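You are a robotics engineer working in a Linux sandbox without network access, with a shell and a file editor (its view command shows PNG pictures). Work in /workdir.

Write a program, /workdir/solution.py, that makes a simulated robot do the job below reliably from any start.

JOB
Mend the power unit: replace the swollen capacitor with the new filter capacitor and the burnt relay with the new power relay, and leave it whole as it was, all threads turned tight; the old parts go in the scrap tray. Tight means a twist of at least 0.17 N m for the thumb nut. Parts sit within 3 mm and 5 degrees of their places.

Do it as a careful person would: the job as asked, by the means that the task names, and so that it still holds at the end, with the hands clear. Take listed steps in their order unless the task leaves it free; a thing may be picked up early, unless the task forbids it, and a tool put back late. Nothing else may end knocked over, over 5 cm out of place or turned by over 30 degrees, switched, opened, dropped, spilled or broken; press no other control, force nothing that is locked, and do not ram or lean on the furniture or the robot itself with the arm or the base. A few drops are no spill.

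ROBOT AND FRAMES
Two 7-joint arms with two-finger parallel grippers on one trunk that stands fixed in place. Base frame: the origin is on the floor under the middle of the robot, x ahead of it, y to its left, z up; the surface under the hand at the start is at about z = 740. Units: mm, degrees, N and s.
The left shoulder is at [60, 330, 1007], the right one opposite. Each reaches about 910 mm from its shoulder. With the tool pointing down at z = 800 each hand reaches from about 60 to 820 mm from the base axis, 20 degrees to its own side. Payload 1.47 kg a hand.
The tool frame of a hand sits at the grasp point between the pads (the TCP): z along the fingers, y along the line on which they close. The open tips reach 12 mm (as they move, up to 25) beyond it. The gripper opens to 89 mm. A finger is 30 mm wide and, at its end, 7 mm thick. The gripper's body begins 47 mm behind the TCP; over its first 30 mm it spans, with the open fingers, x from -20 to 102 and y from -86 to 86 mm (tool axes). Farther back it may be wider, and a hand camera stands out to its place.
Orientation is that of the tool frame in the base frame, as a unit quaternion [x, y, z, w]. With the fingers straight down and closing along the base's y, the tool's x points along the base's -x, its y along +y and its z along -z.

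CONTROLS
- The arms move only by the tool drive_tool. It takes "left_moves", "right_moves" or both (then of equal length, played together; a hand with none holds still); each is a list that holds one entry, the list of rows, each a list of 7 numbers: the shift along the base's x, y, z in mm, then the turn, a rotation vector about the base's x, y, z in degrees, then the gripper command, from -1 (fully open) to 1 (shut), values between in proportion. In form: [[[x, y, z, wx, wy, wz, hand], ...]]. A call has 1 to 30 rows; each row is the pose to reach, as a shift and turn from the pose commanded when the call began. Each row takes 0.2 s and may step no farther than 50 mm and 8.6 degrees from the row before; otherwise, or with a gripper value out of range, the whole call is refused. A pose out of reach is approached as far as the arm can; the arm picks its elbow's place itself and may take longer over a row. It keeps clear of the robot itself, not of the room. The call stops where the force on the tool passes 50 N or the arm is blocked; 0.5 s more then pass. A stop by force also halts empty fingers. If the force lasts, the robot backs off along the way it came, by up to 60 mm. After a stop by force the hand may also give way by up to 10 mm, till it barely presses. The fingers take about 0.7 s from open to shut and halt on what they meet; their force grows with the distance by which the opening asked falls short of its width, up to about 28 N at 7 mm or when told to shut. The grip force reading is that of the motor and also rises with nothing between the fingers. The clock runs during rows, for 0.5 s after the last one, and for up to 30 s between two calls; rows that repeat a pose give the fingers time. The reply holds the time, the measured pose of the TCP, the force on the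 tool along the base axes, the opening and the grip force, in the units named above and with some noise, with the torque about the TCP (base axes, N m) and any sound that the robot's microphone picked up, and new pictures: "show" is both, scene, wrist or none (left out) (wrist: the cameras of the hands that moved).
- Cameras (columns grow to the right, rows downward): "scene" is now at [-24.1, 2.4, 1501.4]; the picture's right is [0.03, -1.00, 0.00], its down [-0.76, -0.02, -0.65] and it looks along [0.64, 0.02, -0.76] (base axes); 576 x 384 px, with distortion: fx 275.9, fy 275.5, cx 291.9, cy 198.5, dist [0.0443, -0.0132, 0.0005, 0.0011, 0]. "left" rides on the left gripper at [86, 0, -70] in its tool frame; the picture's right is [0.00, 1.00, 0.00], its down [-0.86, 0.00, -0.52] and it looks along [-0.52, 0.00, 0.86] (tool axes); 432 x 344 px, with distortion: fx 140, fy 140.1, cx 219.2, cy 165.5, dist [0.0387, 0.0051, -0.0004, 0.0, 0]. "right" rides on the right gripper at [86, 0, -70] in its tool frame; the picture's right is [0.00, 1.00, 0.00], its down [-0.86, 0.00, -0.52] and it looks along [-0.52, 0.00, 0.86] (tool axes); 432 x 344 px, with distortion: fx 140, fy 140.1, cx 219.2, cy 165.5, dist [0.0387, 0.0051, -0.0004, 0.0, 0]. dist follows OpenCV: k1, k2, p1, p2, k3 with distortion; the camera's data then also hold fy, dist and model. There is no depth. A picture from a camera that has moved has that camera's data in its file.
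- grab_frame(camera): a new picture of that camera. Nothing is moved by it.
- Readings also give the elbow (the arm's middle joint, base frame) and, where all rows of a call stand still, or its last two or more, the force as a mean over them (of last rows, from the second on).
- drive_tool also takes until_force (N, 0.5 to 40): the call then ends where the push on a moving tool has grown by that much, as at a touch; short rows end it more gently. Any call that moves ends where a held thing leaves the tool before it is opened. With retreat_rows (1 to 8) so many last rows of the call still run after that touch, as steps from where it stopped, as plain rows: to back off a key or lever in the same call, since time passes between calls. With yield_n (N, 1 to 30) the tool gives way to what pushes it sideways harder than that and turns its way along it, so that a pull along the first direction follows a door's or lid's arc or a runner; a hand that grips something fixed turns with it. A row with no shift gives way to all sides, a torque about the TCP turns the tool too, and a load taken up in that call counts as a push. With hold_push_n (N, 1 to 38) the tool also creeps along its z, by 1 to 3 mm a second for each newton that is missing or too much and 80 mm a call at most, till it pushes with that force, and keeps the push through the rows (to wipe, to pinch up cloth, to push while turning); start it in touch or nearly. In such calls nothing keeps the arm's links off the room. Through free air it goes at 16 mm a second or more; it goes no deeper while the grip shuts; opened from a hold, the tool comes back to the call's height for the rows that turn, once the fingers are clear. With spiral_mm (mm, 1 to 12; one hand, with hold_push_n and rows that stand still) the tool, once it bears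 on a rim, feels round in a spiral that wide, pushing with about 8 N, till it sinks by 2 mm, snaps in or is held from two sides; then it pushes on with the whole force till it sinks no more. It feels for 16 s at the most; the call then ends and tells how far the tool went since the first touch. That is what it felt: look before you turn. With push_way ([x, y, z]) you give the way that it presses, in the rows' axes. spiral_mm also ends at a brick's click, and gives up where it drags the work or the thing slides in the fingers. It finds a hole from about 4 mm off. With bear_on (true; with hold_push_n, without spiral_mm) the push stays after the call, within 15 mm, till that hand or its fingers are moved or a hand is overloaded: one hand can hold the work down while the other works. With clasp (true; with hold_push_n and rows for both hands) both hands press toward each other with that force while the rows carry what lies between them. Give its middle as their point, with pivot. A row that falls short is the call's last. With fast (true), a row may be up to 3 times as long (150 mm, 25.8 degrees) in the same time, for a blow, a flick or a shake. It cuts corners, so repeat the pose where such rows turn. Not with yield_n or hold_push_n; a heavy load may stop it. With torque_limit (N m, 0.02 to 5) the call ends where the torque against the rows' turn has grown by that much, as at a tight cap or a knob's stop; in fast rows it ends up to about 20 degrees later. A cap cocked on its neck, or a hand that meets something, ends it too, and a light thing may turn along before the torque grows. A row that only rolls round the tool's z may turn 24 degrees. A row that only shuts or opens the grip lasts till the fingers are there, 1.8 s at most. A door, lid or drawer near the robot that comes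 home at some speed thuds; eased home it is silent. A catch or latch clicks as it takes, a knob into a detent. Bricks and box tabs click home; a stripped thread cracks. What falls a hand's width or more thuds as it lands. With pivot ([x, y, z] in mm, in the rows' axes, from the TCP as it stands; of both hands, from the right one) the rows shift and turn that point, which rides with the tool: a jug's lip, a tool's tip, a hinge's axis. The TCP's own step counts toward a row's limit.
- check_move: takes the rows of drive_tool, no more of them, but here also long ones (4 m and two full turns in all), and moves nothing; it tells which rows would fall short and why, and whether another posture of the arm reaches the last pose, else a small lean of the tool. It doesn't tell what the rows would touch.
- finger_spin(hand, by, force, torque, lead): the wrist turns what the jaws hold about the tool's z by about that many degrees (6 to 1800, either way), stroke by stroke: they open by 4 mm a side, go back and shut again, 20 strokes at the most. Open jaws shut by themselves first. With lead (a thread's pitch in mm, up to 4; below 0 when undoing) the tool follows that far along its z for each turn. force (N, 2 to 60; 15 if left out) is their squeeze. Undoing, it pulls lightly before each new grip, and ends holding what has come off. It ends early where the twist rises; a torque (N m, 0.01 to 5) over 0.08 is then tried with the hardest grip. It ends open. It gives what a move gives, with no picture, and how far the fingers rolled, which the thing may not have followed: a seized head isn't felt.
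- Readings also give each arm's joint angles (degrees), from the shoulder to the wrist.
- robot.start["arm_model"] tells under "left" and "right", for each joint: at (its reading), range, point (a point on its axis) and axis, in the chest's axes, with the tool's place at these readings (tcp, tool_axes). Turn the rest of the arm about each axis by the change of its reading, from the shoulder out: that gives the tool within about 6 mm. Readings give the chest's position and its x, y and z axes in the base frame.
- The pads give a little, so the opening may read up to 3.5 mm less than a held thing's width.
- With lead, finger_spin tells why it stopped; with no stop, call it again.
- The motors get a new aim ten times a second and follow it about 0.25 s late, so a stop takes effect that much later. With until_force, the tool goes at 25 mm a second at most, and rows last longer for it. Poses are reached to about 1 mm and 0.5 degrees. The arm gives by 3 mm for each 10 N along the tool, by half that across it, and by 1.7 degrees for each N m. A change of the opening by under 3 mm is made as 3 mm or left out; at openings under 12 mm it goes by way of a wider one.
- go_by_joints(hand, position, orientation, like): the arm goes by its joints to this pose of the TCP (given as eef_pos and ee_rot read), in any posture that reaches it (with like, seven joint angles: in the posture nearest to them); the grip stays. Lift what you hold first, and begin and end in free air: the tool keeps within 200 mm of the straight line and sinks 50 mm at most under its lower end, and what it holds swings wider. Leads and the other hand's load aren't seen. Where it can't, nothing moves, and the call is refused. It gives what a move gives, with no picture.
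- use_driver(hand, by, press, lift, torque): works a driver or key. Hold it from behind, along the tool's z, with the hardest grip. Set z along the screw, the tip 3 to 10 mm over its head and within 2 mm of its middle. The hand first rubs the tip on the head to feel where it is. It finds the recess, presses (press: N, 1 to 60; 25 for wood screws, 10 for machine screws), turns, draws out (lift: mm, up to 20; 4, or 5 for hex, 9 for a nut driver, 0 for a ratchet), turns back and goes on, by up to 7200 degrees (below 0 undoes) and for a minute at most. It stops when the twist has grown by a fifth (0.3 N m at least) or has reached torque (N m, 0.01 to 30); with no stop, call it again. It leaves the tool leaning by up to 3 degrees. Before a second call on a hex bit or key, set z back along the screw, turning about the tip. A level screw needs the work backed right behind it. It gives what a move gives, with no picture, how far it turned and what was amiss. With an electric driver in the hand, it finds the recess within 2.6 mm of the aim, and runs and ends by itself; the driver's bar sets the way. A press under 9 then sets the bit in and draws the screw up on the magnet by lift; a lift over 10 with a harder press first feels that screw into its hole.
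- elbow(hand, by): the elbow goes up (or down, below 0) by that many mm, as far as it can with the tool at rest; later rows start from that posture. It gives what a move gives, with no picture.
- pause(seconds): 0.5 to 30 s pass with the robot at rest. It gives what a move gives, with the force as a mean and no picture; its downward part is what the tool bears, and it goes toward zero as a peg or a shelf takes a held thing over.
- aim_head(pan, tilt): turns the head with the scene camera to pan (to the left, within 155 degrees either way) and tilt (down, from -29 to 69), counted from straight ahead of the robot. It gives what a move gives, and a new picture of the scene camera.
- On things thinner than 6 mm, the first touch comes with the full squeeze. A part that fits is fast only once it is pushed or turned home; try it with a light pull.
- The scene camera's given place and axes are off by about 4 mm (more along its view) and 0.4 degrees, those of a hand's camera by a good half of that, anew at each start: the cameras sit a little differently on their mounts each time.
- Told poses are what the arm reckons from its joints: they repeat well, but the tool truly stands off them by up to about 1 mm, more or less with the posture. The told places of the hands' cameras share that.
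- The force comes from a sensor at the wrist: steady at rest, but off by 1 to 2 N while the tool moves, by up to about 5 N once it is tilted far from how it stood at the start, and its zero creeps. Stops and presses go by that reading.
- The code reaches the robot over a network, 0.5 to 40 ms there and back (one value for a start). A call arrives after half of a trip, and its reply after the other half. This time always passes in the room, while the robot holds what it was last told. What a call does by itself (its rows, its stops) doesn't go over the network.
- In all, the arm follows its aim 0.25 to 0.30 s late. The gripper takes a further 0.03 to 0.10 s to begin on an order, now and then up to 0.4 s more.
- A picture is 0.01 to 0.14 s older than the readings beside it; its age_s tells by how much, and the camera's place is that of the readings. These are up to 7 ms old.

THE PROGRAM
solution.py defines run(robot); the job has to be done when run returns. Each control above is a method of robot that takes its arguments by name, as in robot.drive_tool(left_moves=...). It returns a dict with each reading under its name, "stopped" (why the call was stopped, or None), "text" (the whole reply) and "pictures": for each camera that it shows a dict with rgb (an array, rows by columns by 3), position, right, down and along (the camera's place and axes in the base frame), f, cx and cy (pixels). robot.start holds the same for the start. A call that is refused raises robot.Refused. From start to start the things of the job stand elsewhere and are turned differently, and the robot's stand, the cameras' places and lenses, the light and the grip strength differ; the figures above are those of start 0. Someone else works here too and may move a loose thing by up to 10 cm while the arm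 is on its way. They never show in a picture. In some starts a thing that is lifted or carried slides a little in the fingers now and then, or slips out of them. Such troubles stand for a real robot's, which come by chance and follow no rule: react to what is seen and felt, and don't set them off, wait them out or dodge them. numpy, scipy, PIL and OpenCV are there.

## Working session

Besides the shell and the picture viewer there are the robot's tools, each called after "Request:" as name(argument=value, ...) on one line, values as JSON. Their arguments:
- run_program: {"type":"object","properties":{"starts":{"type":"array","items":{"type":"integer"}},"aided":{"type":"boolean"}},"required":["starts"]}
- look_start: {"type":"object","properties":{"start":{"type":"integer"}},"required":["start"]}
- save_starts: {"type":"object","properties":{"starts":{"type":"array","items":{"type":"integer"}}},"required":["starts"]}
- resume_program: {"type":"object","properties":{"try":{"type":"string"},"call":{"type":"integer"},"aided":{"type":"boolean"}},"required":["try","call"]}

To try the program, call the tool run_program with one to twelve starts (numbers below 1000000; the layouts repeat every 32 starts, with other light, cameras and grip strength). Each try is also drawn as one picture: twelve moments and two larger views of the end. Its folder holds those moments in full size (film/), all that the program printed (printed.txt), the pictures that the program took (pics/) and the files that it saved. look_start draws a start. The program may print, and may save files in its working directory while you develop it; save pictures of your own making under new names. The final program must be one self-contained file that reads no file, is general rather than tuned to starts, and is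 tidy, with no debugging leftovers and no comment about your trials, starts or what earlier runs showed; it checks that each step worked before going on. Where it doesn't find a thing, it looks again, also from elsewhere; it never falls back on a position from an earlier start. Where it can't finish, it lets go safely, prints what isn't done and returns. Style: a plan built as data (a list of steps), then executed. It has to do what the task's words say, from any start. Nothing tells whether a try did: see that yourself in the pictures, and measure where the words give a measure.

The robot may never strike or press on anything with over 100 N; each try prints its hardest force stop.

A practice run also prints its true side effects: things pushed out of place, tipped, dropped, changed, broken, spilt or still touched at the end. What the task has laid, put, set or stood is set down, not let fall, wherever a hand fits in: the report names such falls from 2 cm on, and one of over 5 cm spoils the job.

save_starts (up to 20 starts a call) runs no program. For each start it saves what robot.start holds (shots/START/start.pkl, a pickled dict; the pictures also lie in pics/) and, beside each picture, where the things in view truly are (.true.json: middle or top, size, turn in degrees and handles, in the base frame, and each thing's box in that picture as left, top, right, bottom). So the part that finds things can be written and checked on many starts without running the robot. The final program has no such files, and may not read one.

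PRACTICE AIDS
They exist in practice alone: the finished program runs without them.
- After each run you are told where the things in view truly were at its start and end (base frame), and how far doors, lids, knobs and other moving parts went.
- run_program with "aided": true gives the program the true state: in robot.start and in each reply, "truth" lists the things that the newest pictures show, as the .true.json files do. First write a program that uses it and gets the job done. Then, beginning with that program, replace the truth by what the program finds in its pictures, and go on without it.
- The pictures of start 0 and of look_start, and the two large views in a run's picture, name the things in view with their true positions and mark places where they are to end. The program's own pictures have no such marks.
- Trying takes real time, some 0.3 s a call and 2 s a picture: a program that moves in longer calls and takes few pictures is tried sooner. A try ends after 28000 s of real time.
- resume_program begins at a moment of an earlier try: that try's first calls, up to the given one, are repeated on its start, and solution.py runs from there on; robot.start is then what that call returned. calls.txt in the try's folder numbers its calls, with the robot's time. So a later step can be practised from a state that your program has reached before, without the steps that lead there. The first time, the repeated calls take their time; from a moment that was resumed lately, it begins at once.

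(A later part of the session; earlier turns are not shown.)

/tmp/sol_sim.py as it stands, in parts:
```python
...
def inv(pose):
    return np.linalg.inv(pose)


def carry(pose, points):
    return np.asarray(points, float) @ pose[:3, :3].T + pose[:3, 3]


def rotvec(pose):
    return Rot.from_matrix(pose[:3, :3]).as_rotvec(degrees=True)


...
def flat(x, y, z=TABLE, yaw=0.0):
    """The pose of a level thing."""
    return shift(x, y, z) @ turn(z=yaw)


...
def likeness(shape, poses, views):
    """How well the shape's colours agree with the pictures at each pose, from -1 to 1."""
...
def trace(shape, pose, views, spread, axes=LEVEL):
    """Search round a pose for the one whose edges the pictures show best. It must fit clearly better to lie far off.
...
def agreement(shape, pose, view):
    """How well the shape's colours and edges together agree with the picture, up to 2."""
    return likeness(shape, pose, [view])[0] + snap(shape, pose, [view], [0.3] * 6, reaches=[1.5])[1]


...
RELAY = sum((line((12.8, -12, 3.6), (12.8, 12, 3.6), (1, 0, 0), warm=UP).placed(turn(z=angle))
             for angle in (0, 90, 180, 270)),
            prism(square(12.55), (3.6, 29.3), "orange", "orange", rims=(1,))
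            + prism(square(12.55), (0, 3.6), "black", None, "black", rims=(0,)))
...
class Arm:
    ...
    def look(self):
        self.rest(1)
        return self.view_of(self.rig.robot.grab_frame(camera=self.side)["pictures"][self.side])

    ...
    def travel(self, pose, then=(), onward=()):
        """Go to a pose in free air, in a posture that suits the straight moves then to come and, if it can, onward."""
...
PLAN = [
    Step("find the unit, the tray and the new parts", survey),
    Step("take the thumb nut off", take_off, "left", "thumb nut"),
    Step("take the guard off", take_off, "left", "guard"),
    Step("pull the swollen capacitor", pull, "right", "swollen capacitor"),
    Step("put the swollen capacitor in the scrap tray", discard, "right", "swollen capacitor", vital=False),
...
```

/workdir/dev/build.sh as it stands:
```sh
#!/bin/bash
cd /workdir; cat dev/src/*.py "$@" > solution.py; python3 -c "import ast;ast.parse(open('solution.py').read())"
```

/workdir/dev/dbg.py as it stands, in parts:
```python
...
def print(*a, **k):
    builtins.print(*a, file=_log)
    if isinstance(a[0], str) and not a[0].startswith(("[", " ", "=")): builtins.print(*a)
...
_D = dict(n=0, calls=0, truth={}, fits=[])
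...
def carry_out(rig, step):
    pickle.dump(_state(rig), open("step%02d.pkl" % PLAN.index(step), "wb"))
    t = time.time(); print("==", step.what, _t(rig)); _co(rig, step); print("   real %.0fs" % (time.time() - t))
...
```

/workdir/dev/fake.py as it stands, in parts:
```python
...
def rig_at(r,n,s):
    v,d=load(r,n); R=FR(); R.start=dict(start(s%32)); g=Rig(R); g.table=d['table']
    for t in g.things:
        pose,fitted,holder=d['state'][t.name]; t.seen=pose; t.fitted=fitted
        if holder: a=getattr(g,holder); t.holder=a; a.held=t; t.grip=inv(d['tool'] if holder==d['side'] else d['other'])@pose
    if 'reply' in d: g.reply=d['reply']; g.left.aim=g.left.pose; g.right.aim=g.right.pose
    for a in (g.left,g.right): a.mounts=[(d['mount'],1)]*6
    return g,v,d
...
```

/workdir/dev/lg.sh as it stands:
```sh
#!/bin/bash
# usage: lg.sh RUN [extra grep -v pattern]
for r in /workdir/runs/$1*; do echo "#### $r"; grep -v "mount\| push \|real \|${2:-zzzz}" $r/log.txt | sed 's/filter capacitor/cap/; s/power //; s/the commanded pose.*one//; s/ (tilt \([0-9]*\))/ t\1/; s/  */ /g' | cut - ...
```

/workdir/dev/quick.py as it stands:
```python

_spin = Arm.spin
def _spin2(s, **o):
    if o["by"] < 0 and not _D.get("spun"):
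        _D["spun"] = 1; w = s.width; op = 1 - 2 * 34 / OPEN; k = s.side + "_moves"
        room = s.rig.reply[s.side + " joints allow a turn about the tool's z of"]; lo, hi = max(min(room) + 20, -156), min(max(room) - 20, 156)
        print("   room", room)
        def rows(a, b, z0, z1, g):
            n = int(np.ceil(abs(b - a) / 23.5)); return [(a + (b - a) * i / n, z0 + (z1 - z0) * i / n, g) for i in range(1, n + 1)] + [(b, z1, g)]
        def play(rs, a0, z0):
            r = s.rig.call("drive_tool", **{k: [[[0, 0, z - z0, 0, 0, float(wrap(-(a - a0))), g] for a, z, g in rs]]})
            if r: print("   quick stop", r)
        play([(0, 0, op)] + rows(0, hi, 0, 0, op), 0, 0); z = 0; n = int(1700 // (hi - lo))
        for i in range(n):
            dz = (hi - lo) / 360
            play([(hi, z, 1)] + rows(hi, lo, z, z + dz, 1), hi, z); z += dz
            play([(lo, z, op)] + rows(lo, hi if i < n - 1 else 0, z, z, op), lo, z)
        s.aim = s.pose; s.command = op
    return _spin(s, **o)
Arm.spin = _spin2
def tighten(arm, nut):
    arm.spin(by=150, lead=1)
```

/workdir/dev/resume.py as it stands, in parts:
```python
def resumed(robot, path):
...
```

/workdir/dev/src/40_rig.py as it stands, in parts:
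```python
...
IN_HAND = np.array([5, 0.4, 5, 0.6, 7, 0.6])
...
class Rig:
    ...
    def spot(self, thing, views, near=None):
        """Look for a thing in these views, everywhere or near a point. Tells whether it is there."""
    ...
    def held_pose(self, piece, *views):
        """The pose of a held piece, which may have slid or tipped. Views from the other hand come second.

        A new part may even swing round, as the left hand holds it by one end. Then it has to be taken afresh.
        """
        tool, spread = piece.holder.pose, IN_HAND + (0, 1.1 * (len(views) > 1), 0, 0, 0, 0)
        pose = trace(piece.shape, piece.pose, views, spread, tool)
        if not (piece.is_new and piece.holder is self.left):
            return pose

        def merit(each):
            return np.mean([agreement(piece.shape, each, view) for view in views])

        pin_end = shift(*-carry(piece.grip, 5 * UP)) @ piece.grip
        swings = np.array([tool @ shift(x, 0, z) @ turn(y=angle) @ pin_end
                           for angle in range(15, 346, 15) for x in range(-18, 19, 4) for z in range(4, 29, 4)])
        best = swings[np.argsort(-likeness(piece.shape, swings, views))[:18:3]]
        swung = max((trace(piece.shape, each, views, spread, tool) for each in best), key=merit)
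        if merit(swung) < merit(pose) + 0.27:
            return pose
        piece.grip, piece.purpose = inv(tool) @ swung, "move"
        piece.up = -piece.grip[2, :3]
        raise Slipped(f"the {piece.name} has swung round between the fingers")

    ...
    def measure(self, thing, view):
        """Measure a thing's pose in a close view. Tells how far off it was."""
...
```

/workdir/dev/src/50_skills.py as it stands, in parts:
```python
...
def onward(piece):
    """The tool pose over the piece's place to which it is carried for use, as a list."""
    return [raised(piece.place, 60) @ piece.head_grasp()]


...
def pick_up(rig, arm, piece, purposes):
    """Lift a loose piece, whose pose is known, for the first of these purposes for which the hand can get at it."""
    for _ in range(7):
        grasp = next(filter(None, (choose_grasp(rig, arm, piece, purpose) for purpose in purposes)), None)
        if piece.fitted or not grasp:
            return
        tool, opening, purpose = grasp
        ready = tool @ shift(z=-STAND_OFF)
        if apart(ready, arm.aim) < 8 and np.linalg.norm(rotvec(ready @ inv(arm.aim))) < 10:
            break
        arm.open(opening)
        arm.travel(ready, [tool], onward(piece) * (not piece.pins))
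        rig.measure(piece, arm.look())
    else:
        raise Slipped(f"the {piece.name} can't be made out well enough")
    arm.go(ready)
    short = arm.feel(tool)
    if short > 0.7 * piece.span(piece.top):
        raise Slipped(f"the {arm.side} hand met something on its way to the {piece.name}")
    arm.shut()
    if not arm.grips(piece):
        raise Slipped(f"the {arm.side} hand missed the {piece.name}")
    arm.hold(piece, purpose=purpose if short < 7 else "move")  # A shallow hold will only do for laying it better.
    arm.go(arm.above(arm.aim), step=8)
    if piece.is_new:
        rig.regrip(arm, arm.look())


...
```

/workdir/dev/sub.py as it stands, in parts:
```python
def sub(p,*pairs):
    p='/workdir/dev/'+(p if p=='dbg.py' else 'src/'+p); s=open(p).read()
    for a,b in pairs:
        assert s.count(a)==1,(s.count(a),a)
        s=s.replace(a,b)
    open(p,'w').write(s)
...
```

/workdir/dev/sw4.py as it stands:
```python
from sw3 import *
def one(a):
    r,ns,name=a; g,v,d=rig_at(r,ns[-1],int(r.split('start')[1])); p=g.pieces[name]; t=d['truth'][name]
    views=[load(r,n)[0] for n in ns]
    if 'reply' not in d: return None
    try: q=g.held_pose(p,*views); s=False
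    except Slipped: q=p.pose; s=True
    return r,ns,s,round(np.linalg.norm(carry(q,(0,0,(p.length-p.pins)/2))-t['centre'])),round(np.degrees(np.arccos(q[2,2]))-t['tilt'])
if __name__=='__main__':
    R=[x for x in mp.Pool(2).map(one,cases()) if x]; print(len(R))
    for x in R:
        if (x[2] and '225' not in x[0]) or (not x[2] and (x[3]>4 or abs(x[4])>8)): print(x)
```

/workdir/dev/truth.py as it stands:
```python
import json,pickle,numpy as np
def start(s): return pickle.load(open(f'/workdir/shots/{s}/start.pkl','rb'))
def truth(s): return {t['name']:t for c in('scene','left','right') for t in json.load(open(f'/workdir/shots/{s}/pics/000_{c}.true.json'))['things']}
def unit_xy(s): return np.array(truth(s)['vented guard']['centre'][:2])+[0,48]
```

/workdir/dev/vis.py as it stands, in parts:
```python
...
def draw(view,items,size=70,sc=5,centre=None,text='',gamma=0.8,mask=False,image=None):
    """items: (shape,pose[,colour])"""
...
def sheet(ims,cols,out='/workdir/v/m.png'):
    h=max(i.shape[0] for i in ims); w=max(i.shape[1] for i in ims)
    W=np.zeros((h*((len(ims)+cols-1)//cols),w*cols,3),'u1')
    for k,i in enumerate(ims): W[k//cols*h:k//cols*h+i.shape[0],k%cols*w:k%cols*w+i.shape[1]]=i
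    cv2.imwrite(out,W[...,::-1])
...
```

```bash
cd /workdir/dev; cat > x7.py <<'E'

def _run(robot):
    rig = resumed(robot, "055_start347/v010.pkl"); rig.overview = resumed(robot, "055_start347/step05.pkl").overview
    _D.update(calls=105, n=10); rig.poster.seen = flat(803, 163, yaw=-6)
    carry_out(rig, PLAN[5])
E
cd ..; dev/build.sh dev/dbg.py dev/quick.py dev/resume.py dev/x7.py; dev/lg.sh 055_start349 | grep -B7 -A3 "swung" | cut -c1-130;  dev/lg.sh 055_start341 | sed -n '/take the thumb nut off \[/,/take the guard/p' | cut -c1-130; python3 dev/show.py 055_start349 20:120 21:120 22:120 23:120 24:120 25:120 26:120 27:120
```

```text
 tray 99 179 True
== plug in the relay [181 425s]
[194 444s] v17 spot relay at [678.2 384.9 754.2] yaw 60.8 tilt 90 [1.76, 1.76, 1.76] 0.8s
 traced at [678.1 384.9 754.2] yaw 61.0 tilt 91
[198 448s] v18 spot relay at [677.7 384.5 754.3] yaw 61.7 tilt 91 [1.83, 1.83, 1.82] 0.9s
 traced at [678. 384.9 753.6] yaw 61.7 tilt 91
[202 455s] shut left 25.9 grip 27.6 [-0.5 -0. 0.1]
plug in the relay: the power relay has swung round between the fingers
 carried in 2 calls: least x over edge 70, top 64
 feel set_down short 9.9
[220 481s] v20 spot relay at [457.6 86.4 757.7] yaw -119.0 tilt 28 [1.72, 1.71, 1.7] 0.7s
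 traced at [457.8 86.3 757.8] yaw -119.1 tilt 29
[224 488s] v21 spot relay at [457.1 87.5 753.7] yaw -121.3 tilt 90 [1.71, 1.7, 1.68] 1.0s
 traced at [457.8 87.3 753.6] yaw -120.6 tilt 91
[229 496s] v22 spot relay at [457.6 86.2 754.8] yaw -120.8 tilt 91 [1.6, 1.6, 1.59] 0.8s
 traced at [458. 86.8 753.4] yaw -120.9 tilt 91
[233 503s] shut left 25.9 grip 27.8 [-0.3 -0.3 0.2]
plug in the relay: the power relay has swung round between the fingers
 feel set_down short 17.5
[247 520s] v24 spot relay at [462.8 114.8 754. ] yaw -178.9 tilt 90 [1.61, 1.61, 1.3] 0.8s
 traced at [462.7 114.8 754. ] yaw -178.9 tilt 91
== take the thumb nut off [15 26s]
[18 30s] v4 spot unit at [615.2 179.3 785. ] yaw -89.9 tilt 0 [1.31, 1.31, 1.31] 0.5s
[23 37s] shut left 22.5 grip 27.8 [0. 0.7 0.2]
[24 102s] finger_spin {'fingers rolled': -1030.0, 'strokes': 6} None z 852.6 w 34.0
[25 173s] finger_spin {'fingers rolled': -930.0, 'strokes': 6} None z 855.8 w 33.2
[26 204s] finger_spin {'fingers rolled': -360.0, 'strokes': 3} it has come off its thread and is still held z 861.6 w 22.5
[30 216s] go_by_joints {'heard': 'thud'} stopped (left hand): the held thing left the tool; z 907.3 w 0.0
 carried in 2 calls: least x over edge 187, top 147
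take the thumb nut off: the thumb nut slipped out of the left hand
[37 225s] v5 spot thumb nut at [589.9 71.6 746.6] yaw 0.3 tilt 0 [1.64, 1.62, 1.61] 0.6s
[40 228s] v6 spot thumb nut at [589.6 71.7 746.6] yaw 0.3 tilt 0 [1.71, 1.69, 1.68] 0.7s
 traced at [589.9 71.8 746.7] yaw 0.5 tilt 2
[45 234s] v7 spot thumb nut at [589.2 72.9 747.1] yaw -2.3 tilt 2 [1.5, 1.49, 1.49] 0.8s
 traced at [589.2 72.4 747.9] yaw -2.5 tilt 12
[49 238s] v8 spot thumb nut at [589. 72.4 747.9] yaw -2.6 tilt 12 [1.71, 1.71, 1.69] 0.7s
 traced at [589.2 72.5 748.7] yaw -2.9 tilt 17
[53 245s] shut left 22.0 grip 28.2 [-0.1 -0.3 0.4]
 pick left ('move', array([ 1.8, 1.2, 87.2]))
 feel set_down short 16.8
[63 261s] v9 spot thumb nut at [475.7 214.7 746.7] yaw -106.6 tilt 0 [1.79, 1.78, 1.78] 0.8s
 traced at [475.8 214.8 746.8] yaw -106.7 tilt 0
[67 265s] v10 spot thumb nut at [475.8 214.7 746.8] yaw -106.6 tilt 0 [1.78, 1.77, 1.77] 0.7s
 traced at [475.9 214.7 747. ] yaw -106.5 tilt 1
[71 271s] shut left 22.5 grip 27.4 [ 0.2 -0.3 0.1]
 pick left ('use', array([-0.3, 1. , 13.5]))
 feel set_down short 16.6
== take the guard off [77 282s]
```

Request:
resume_program(try="055_start347", call=105)

```text
start 347: the program ran to its end; ended at 727 s after 272 calls; force stops 0; side effects: none; picture: runs/056_start347/film.png
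truly, at the start (base frame, mm): vented guard middle [615.0, 32.0, 795.0], turned -90.0 degrees; filter capacitor middle [731.0, 74.0, 755.0], turned -150.0 degrees; power relay middle [600.0, 275.0, 758.0], turned -56.0 degrees; thumb nut middle [615.0, 32.0, 829.0], turned -90.0 degrees; swollen capacitor middle [646.0, 32.0, 791.0], turned -90.0 degrees; burnt relay middle [584.0, 32.0, 788.0], turned -90.0 degrees; psu scrap top [538.0, -91.0, 744.0], turned 2.0 degrees; spares holder middle [585.0, 304.0, 747.0], turned -86.0 degrees; scrap tray middle [538.0, -91.0, 751.0], turned 2.0 degrees; power unit middle [615.0, 80.0, 785.0], turned -90.0 degrees; microfibre cloth middle [573.0, -512.0, 853.0], its own corners [[480.0, -415.0, 853.0], [474.0, -600.0, 853.0], [660.0, -607.0, 853.0], [666.0, -422.0, 853.0]], 100% lying open; leaflet middle [895.0, 151.0, 873.0], turned -96.0 degrees
truly, at the end (base frame, mm): vented guard middle [460.0, 245.0, 768.0], turned -180.0 degrees; filter capacitor middle [645.0, 31.0, 791.0], turned -90.0 degrees; power relay middle [600.0, 275.0, 758.0], turned -56.0 degrees; thumb nut middle [475.0, 94.0, 746.0], turned -92.0 degrees; swollen capacitor middle [567.0, -112.0, 759.0], turned 98.0 degrees; burnt relay middle [583.0, 32.0, 788.0], turned -90.0 degrees; psu scrap top [538.0, -91.0, 744.0], turned 2.0 degrees; power unit middle [614.0, 79.0, 785.0], turned -90.0 degrees; scrap tray middle [538.0, -91.0, 751.0], turned 2.0 degrees; leaflet middle [896.0, 151.0, 873.0], turned -96.0 degrees; spares holder middle [585.0, 304.0, 747.0], turned -86.0 degrees
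truly, parts that move: socket clamp turns from 0 (shut) to 105 (open) degrees: -0 at the start, -0 to -0 on the way, -0 at the end
plug in the filter capacitor: the filter capacitor can't be made out well enough
plug in the filter capacitor: the filter capacitor slipped out of the left hand
```

```bash
cd /workdir; dev/lg.sh 056 "traced\| touch\|sweep" | cut -c1-130 | head -40
```

```text
#### /workdir/runs/056_start347
== plug in the cap [105 323s]
[109 327s] v11 spot cap at [778.1 127. 754.5] yaw -99.9 tilt 90 [1.59, 1.58, 1.34] 1.4s
[113 332s] v12 spot cap at [778.9 127.8 754.2] yaw -99.7 tilt 90 [1.72, 1.72, 1.71] 1.3s
 pick left None
[123 350s] v13 spot cap at [775.2 128.4 755.4] yaw -98.1 tilt 90 [1.57, 1.53, 1.52] 1.2s
 pick right None
[126 358s] shut left 0.0 grip 17.4 [ 0.2 -0.1 -0.2]
 feel drag_clear short 13.6
[139 380s] v14 spot cap at [764.4 134.2 754.6] yaw 80.6 tilt 90 [1.39, 1.38, 1.12] 1.1s
[143 385s] v15 spot cap at [765.3 135.2 754.2] yaw 80.4 tilt 90 [1.1, 1.1, 1.03] 1.1s
 pick left None
[153 401s] v16 spot cap at [758.1 126.5 755.8] yaw -95.6 tilt 90 [1.62, 1.5, 1.48] 1.0s
 pick right None
[156 408s] shut left 0.0 grip 19.0 [ 0.2 -0.1 -0.4]
 feel drag_clear short 13.8
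[171 431s] v17 spot cap at [755.9 140.2 754.2] yaw -99.6 tilt 90 [1.37, 1.3, 1.25] 1.0s
[175 436s] v18 spot cap at [756.1 139.8 753.8] yaw -99.4 tilt 90 [1.45, 1.42, 1.41] 1.4s
[178 440s] v19 spot cap at [755.9 139.7 754.1] yaw -99.6 tilt 90 [1.51, 1.43, 1.43] 1.0s
[181 444s] v20 spot cap at [756.3 139.1 754.3] yaw -100.2 tilt 90 [1.46, 1.45, 1.44] 1.5s
[184 447s] v21 spot cap at [755.9 140. 753.7] yaw -98.6 tilt 90 [1.48, 1.46, 1.44] 1.2s
[187 451s] v22 spot cap at [756.1 139.6 754.1] yaw -99.4 tilt 90 [1.51, 1.41, 1.4] 1.1s
[191 455s] v23 spot cap at [756.3 139.8 754. ] yaw -99.3 tilt 90 [1.45, 1.43, 1.43] 1.2s
[194 458s] v24 spot cap at [756. 139.2 754.2] yaw -99.8 tilt 90 [1.43, 1.43, 1.37] 1.4s
plug in the cap: the filter capacitor can't be made out well enough
[200 466s] v25 spot cap at [756.2 140.3 753. ] yaw -98.1 tilt 89 [1.34, 1.34, 1.25] 1.1s
[204 472s] v26 spot cap at [756.2 139.7 754. ] yaw -99.2 tilt 90 [1.51, 1.44, 1.44] 1.1s
[208 479s] shut left 29.1 grip 25.9 [-0.8 -0.3 -0.2]
[211 481s] v27 held cap moved [ 0.5 -0. -1.1] [ 0. -2.7 0. ] ERR
 pick left ('move', array([-10.8, -12.6, 80.2]))
[214 486s] go_by_joints {} stopped (left hand): the held thing left the tool; z 808.8 w 0.0
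 carried in 3 calls: least x over edge 313, top 53
plug in the cap: the filter capacitor slipped out of the left hand
[221 495s] v28 spot cap at [757.3 -20. 755. ] yaw -64.5 tilt 90 [1.29, 1.29, 1.28] 1.0s
[224 498s] v29 spot cap at [756.9 -19.6 755. ] yaw -63.9 tilt 90 [1.35, 1.34, 1.34] 1.3s
[230 509s] v30 spot cap at [758.5 -19.4 754.4] yaw -63.6 tilt 90 [1.04, 1.02, 1.02] 1.3s
[234 517s] shut left 30.0 grip 26.1 [0.7 0.2 0. ]
[237 518s] v31 held cap moved [-1.3 0. -1.1] [-0. -0.3 0. ] ERR
 pick left ('move', array([ 2.7, 19.5, -64.6]))
 carried in 2 calls: least x over edge 101, top 48
```

```bash
cd /workdir/dev; cat > t1.py <<'E'
from fake import *
import vis
ims=[]
for n in (19,23):
    g,v,d=rig_at('055_start349',n,349); p=g.pieces['power relay']; P=p.pose; tool=g.left.pose
    near=trace(p.shape,P,[v],IN_HAND,tool)
    try: g.held_pose(p,v)
    except Slipped: pass
    W=p.pose
    for q in (near,W):
        print(n,'like %.2f agree %.2f'%(likeness(p.shape,q,[v])[0],agreement(p.shape,q,v)),np.round(rotvec(inv(tool)@q@inv(P)@tool)),np.round(carry(inv(tool)@q,(0,0,15))))
        ims.append(draw(v,[(RELAY,q)],110,400/110,text=str(n)))
sheet(ims,4)
E
python3 t1.py
```

```text
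19 like 0.88 agree 1.43 [-0.  2.  0.] [-0. -0. 16.]
19 like 0.84 agree 1.71 [-0. 62. -0.] [12.  0.  8.]
23 like 0.23 agree 0.41 [-0.  0.  0.] [-20.  -0.  15.]
23 like 0.64 agree 1.40 [-0. 16.  0.] [-19.  -0.  23.]
```

View /workdir/v/m.png

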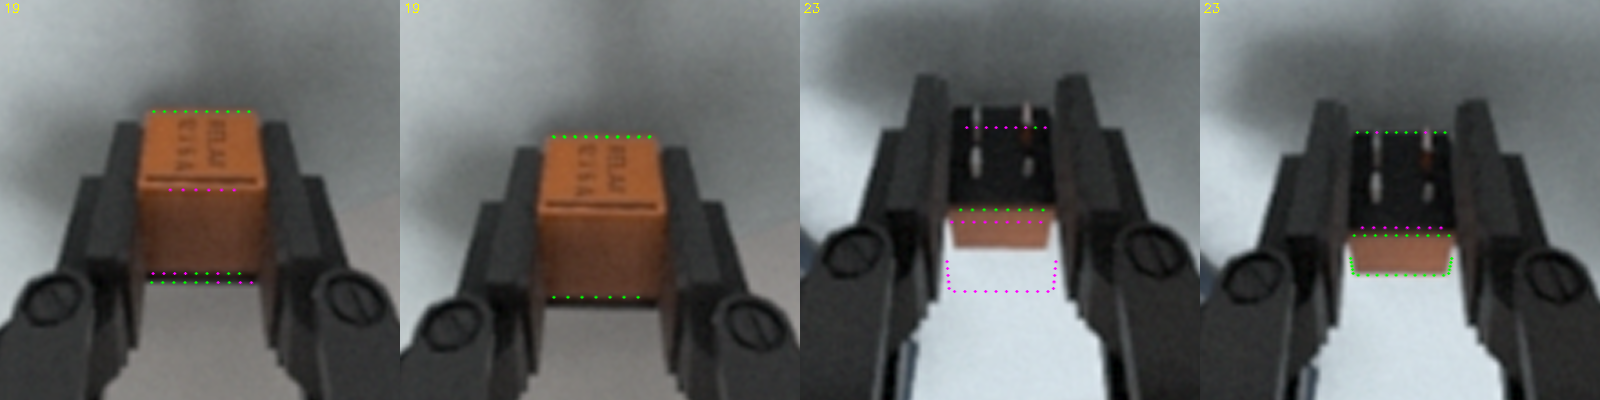

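```bash
cd /workdir/dev; cat > /tmp/e.py <<'E'
from sub import *
sub('40_rig.py',('''        if not (piece.is_new and piece.holder is self.left):
            return pose
''','''        off_centre = np.linalg.norm(carry(inv(tool), piece.middle) - (0, 0, 12)) > 13
        if not (piece.is_new and piece.holder is self.left and off_centre):
            return pose
'''))
sub('50_skills.py',('''    for _ in range(7):
        grasp = next(''','''    for looks in range(7):
        grasp = next('''),
('''        arm.travel(ready, [tool], onward(piece) * (not piece.pins))
        rig.measure(piece, arm.look())
''','''        arm.travel(ready, [tool], onward(piece) * (not piece.pins))
        if rig.measure(piece, arm.look()) < 2 and looks > 1 and not piece.fitted:
            break
'''))
E
PYTHONPATH=. python3 /tmp/e.py; ./build.sh; python3 sw4.py | tr '\n' ' '; grep -n "def pick_up" -A22 src/50_skills.py
```

```text
360 ('051_start240', (21,), False, 9, -26) ('051_start240', (21, 22), False, 9, -26) ('051_start240', (21, 23), True, 3, 0) ('051_start240', (21, 24), False, 14, -26) ('051_start240', (21, 25), False, 9, -26) ('051_start240', (21, 26), True, 1, -1) ('051_start240', (21, 27), True, 3, 0) ('051_start240', (21, 28), False, 10, -26) ('051_start240', (29,), True, 4, 17) ('051_start240', (30,), True, 3, 6) ('051_start240', (31,), True, 5, 17) ('051_start240', (32,), True, 3, 6) ('051_start240', (33,), True, 5, 17) ('052_start240', (22,), False, 10, -26) ('052_start240', (22, 23), False, 9, -26) ('052_start240', (22, 24), True, 2, -1) ('053_start240', (22,), False, 10, -27) ('053_start240', (22, 23), False, 10, -27) ('053_start240', (22, 24), False, 9, -27) ('053_start240', (22, 25), False, 8, -22) ('053_start240', (22, 26), False, 9, -26) ('053_start240', (22, 27), False,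 10, -27) ('053_start240', (22, 28), True, 7, -17) 42:def pick_up(rig, arm, piece, purposes):
43-    """Lift a loose piece, whose pose is known, for the first of these purposes for which the hand can get at it."""
44-    for looks in range(7):
45-        grasp = next(filter(None, (choose_grasp(rig, arm, piece, purpose) for purpose in purposes)), None)
46-        if piece.fitted or not grasp:
47-            return
48-        tool, opening, purpose = grasp
49-        ready = tool @ shift(z=-STAND_OFF)
50-        if apart(ready, arm.aim) < 8 and np.linalg.norm(rotvec(ready @ inv(arm.aim))) < 10:
51-            break
52-        arm.open(opening)
53-        arm.travel(ready, [tool], onward(piece) * (not piece.pins))
54-        if rig.measure(piece, arm.look()) < 2 and looks > 1 and not piece.fitted:
55-            break
56-    else:
57-        raise Slipped(f"the {piece.name} can't be made out well enough")
58-    arm.go(ready)
59-    short = arm.feel(tool)
60-    if short > 0.7 * piece.span(piece.top):
61-        raise Slipped(f"the {arm.side} hand met something on its way to the {piece.name}")
62-    arm.shut()
63-    if not arm.grips(piece):
64-        raise Slipped(f"the {arm.side} hand missed the {piece.name}")
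```

```bash
cd /workdir/dev; cat > fb.py <<'E'
from fake import *
import multiprocessing as mp, os
def one(a):
    r,n,name=a
    try: g,v,d=rig_at(r,n,int(r.split('start')[1]))
    except Exception as e: return None
    p=g.pieces[name]; t=d['truth'].get(name); P=p.pose
    if P is None or p.holder or not t or abs(t['tilt']-90)>15 or 'reply' not in d: return None
    sc=[]; st=g._settle
    def s2(*a,**k): x=st(*a,**k); sc.append(x); return x
    g._settle=s2
    if not g.spot(p,[v],p.middle): return None
    e=lambda q:np.linalg.norm((carry(q,(0,0,(p.length-p.pins)/2))-t['centre'])[:2])
    B=p.pose; O=[x for x in sc if x[0][:3,2]@B[:3,2]<0.7]
    if not O: return None
    o=max(O,key=lambda x:x[1]); b=max(x[1] for x in sc)
    return r,n,name[-5:],'margin %.2f'%(b-o[1]),'err %.0f/%.0f'%(e(B),e(o[0])),'best=prior',P[:3,2]@B[:3,2]>.7,'other=prior',P[:3,2]@o[0][:3,2]>.7,b-o[1],e(B)>e(o[0])+2
if __name__=='__main__':
    C=[]
    for f in sorted(glob.glob('/workdir/runs/0[45]*/f*_filter_.pkl')+glob.glob('/workdir/runs/0[45]*/f*_power_r.pkl')):
        n=int(os.path.basename(f)[1:4])
        if n>3: C.append((f.split('/')[-2],n,'filter capacitor' if 'filter' in f else 'power relay'))
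    O=[o for o in mp.Pool(2).map(one,C) if o]; print(len(O))
    for o in sorted(O,key=lambda o:o[-2]):
        if o[-1] or (o[-2]<.2 and not o[-5]): print(*o[:-2],'WRONG'*o[-1])
    print(np.histogram([o[-2] for o in O],[0,.05,.1,.15,.2,.3,9])[0])
E
timeout 560 python3 fb.py
```

```text
133Traceback (most recent call last):
  File "/workdir/dev/fb.py", line 25, in <module>
    if o[-1] or (o[-2]<.2 and not o[-5]): print(*o[:-2],'WRONG'*o[-1])
                                                        ~~~~~~~^~~~~~
TypeError: can't multiply sequence by non-int of type 'numpy.bool'
```

```bash
cd /workdir/dev; sed -i "s/'WRONG'\*o\[-1\]/'WRONG'*int(o[-1])/" fb.py; timeout 560 python3 fb.py
```

```text
133
043_start235 8 citor margin 0.00 err 8/1 best=prior False other=prior True WRONG
051_start251 23 relay margin 0.01 err 8/2 best=prior False other=prior False WRONG
043_start234 11 citor margin 0.01 err 7/1 best=prior False other=prior True WRONG
051_start247 8 citor margin 0.02 err 9/2 best=prior True other=prior False WRONG
051_start239 18 relay margin 0.03 err 10/6 best=prior True other=prior False WRONG
051_start251 24 relay margin 0.04 err 4/10 best=prior False other=prior False 
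043_start238 8 citor margin 0.06 err 7/1 best=prior False other=prior True WRONG
051_start241 17 relay margin 0.06 err 1/8 best=prior False other=prior False 
051_start243 20 relay margin 0.08 err 1/7 best=prior False other=prior True 
043_start225 8 citor margin 0.10 err 8/1 best=prior False other=prior True WRONG
051_start239 20 relay margin 0.10 err 2/7 best=prior False other=prior True 
051_start239 9 citor margin 0.11 err 1/8 best=prior False other=prior True 
043_start234 12 citor margin 0.12 err 1/7 best=prior False other=prior True 
043_start238 9 citor margin 0.14 err 0/6 best=prior False other=prior True 
043_start225 9 citor margin 0.15 err 2/9 best=prior False other=prior True 
051_start239 19 relay margin 0.18 err 5/17 best=prior False other=prior True 
051_start251 28 relay margin 0.18 err 8/13 best=prior False other=prior True 
043_start233 27 citor margin 0.19 err 8/1 best=prior False other=prior True WRONG
[ 8  9 15  8 30 63]
```

```bash
cd /workdir; dev/build.sh dev/dbg.py
```

```text
(no output)
```

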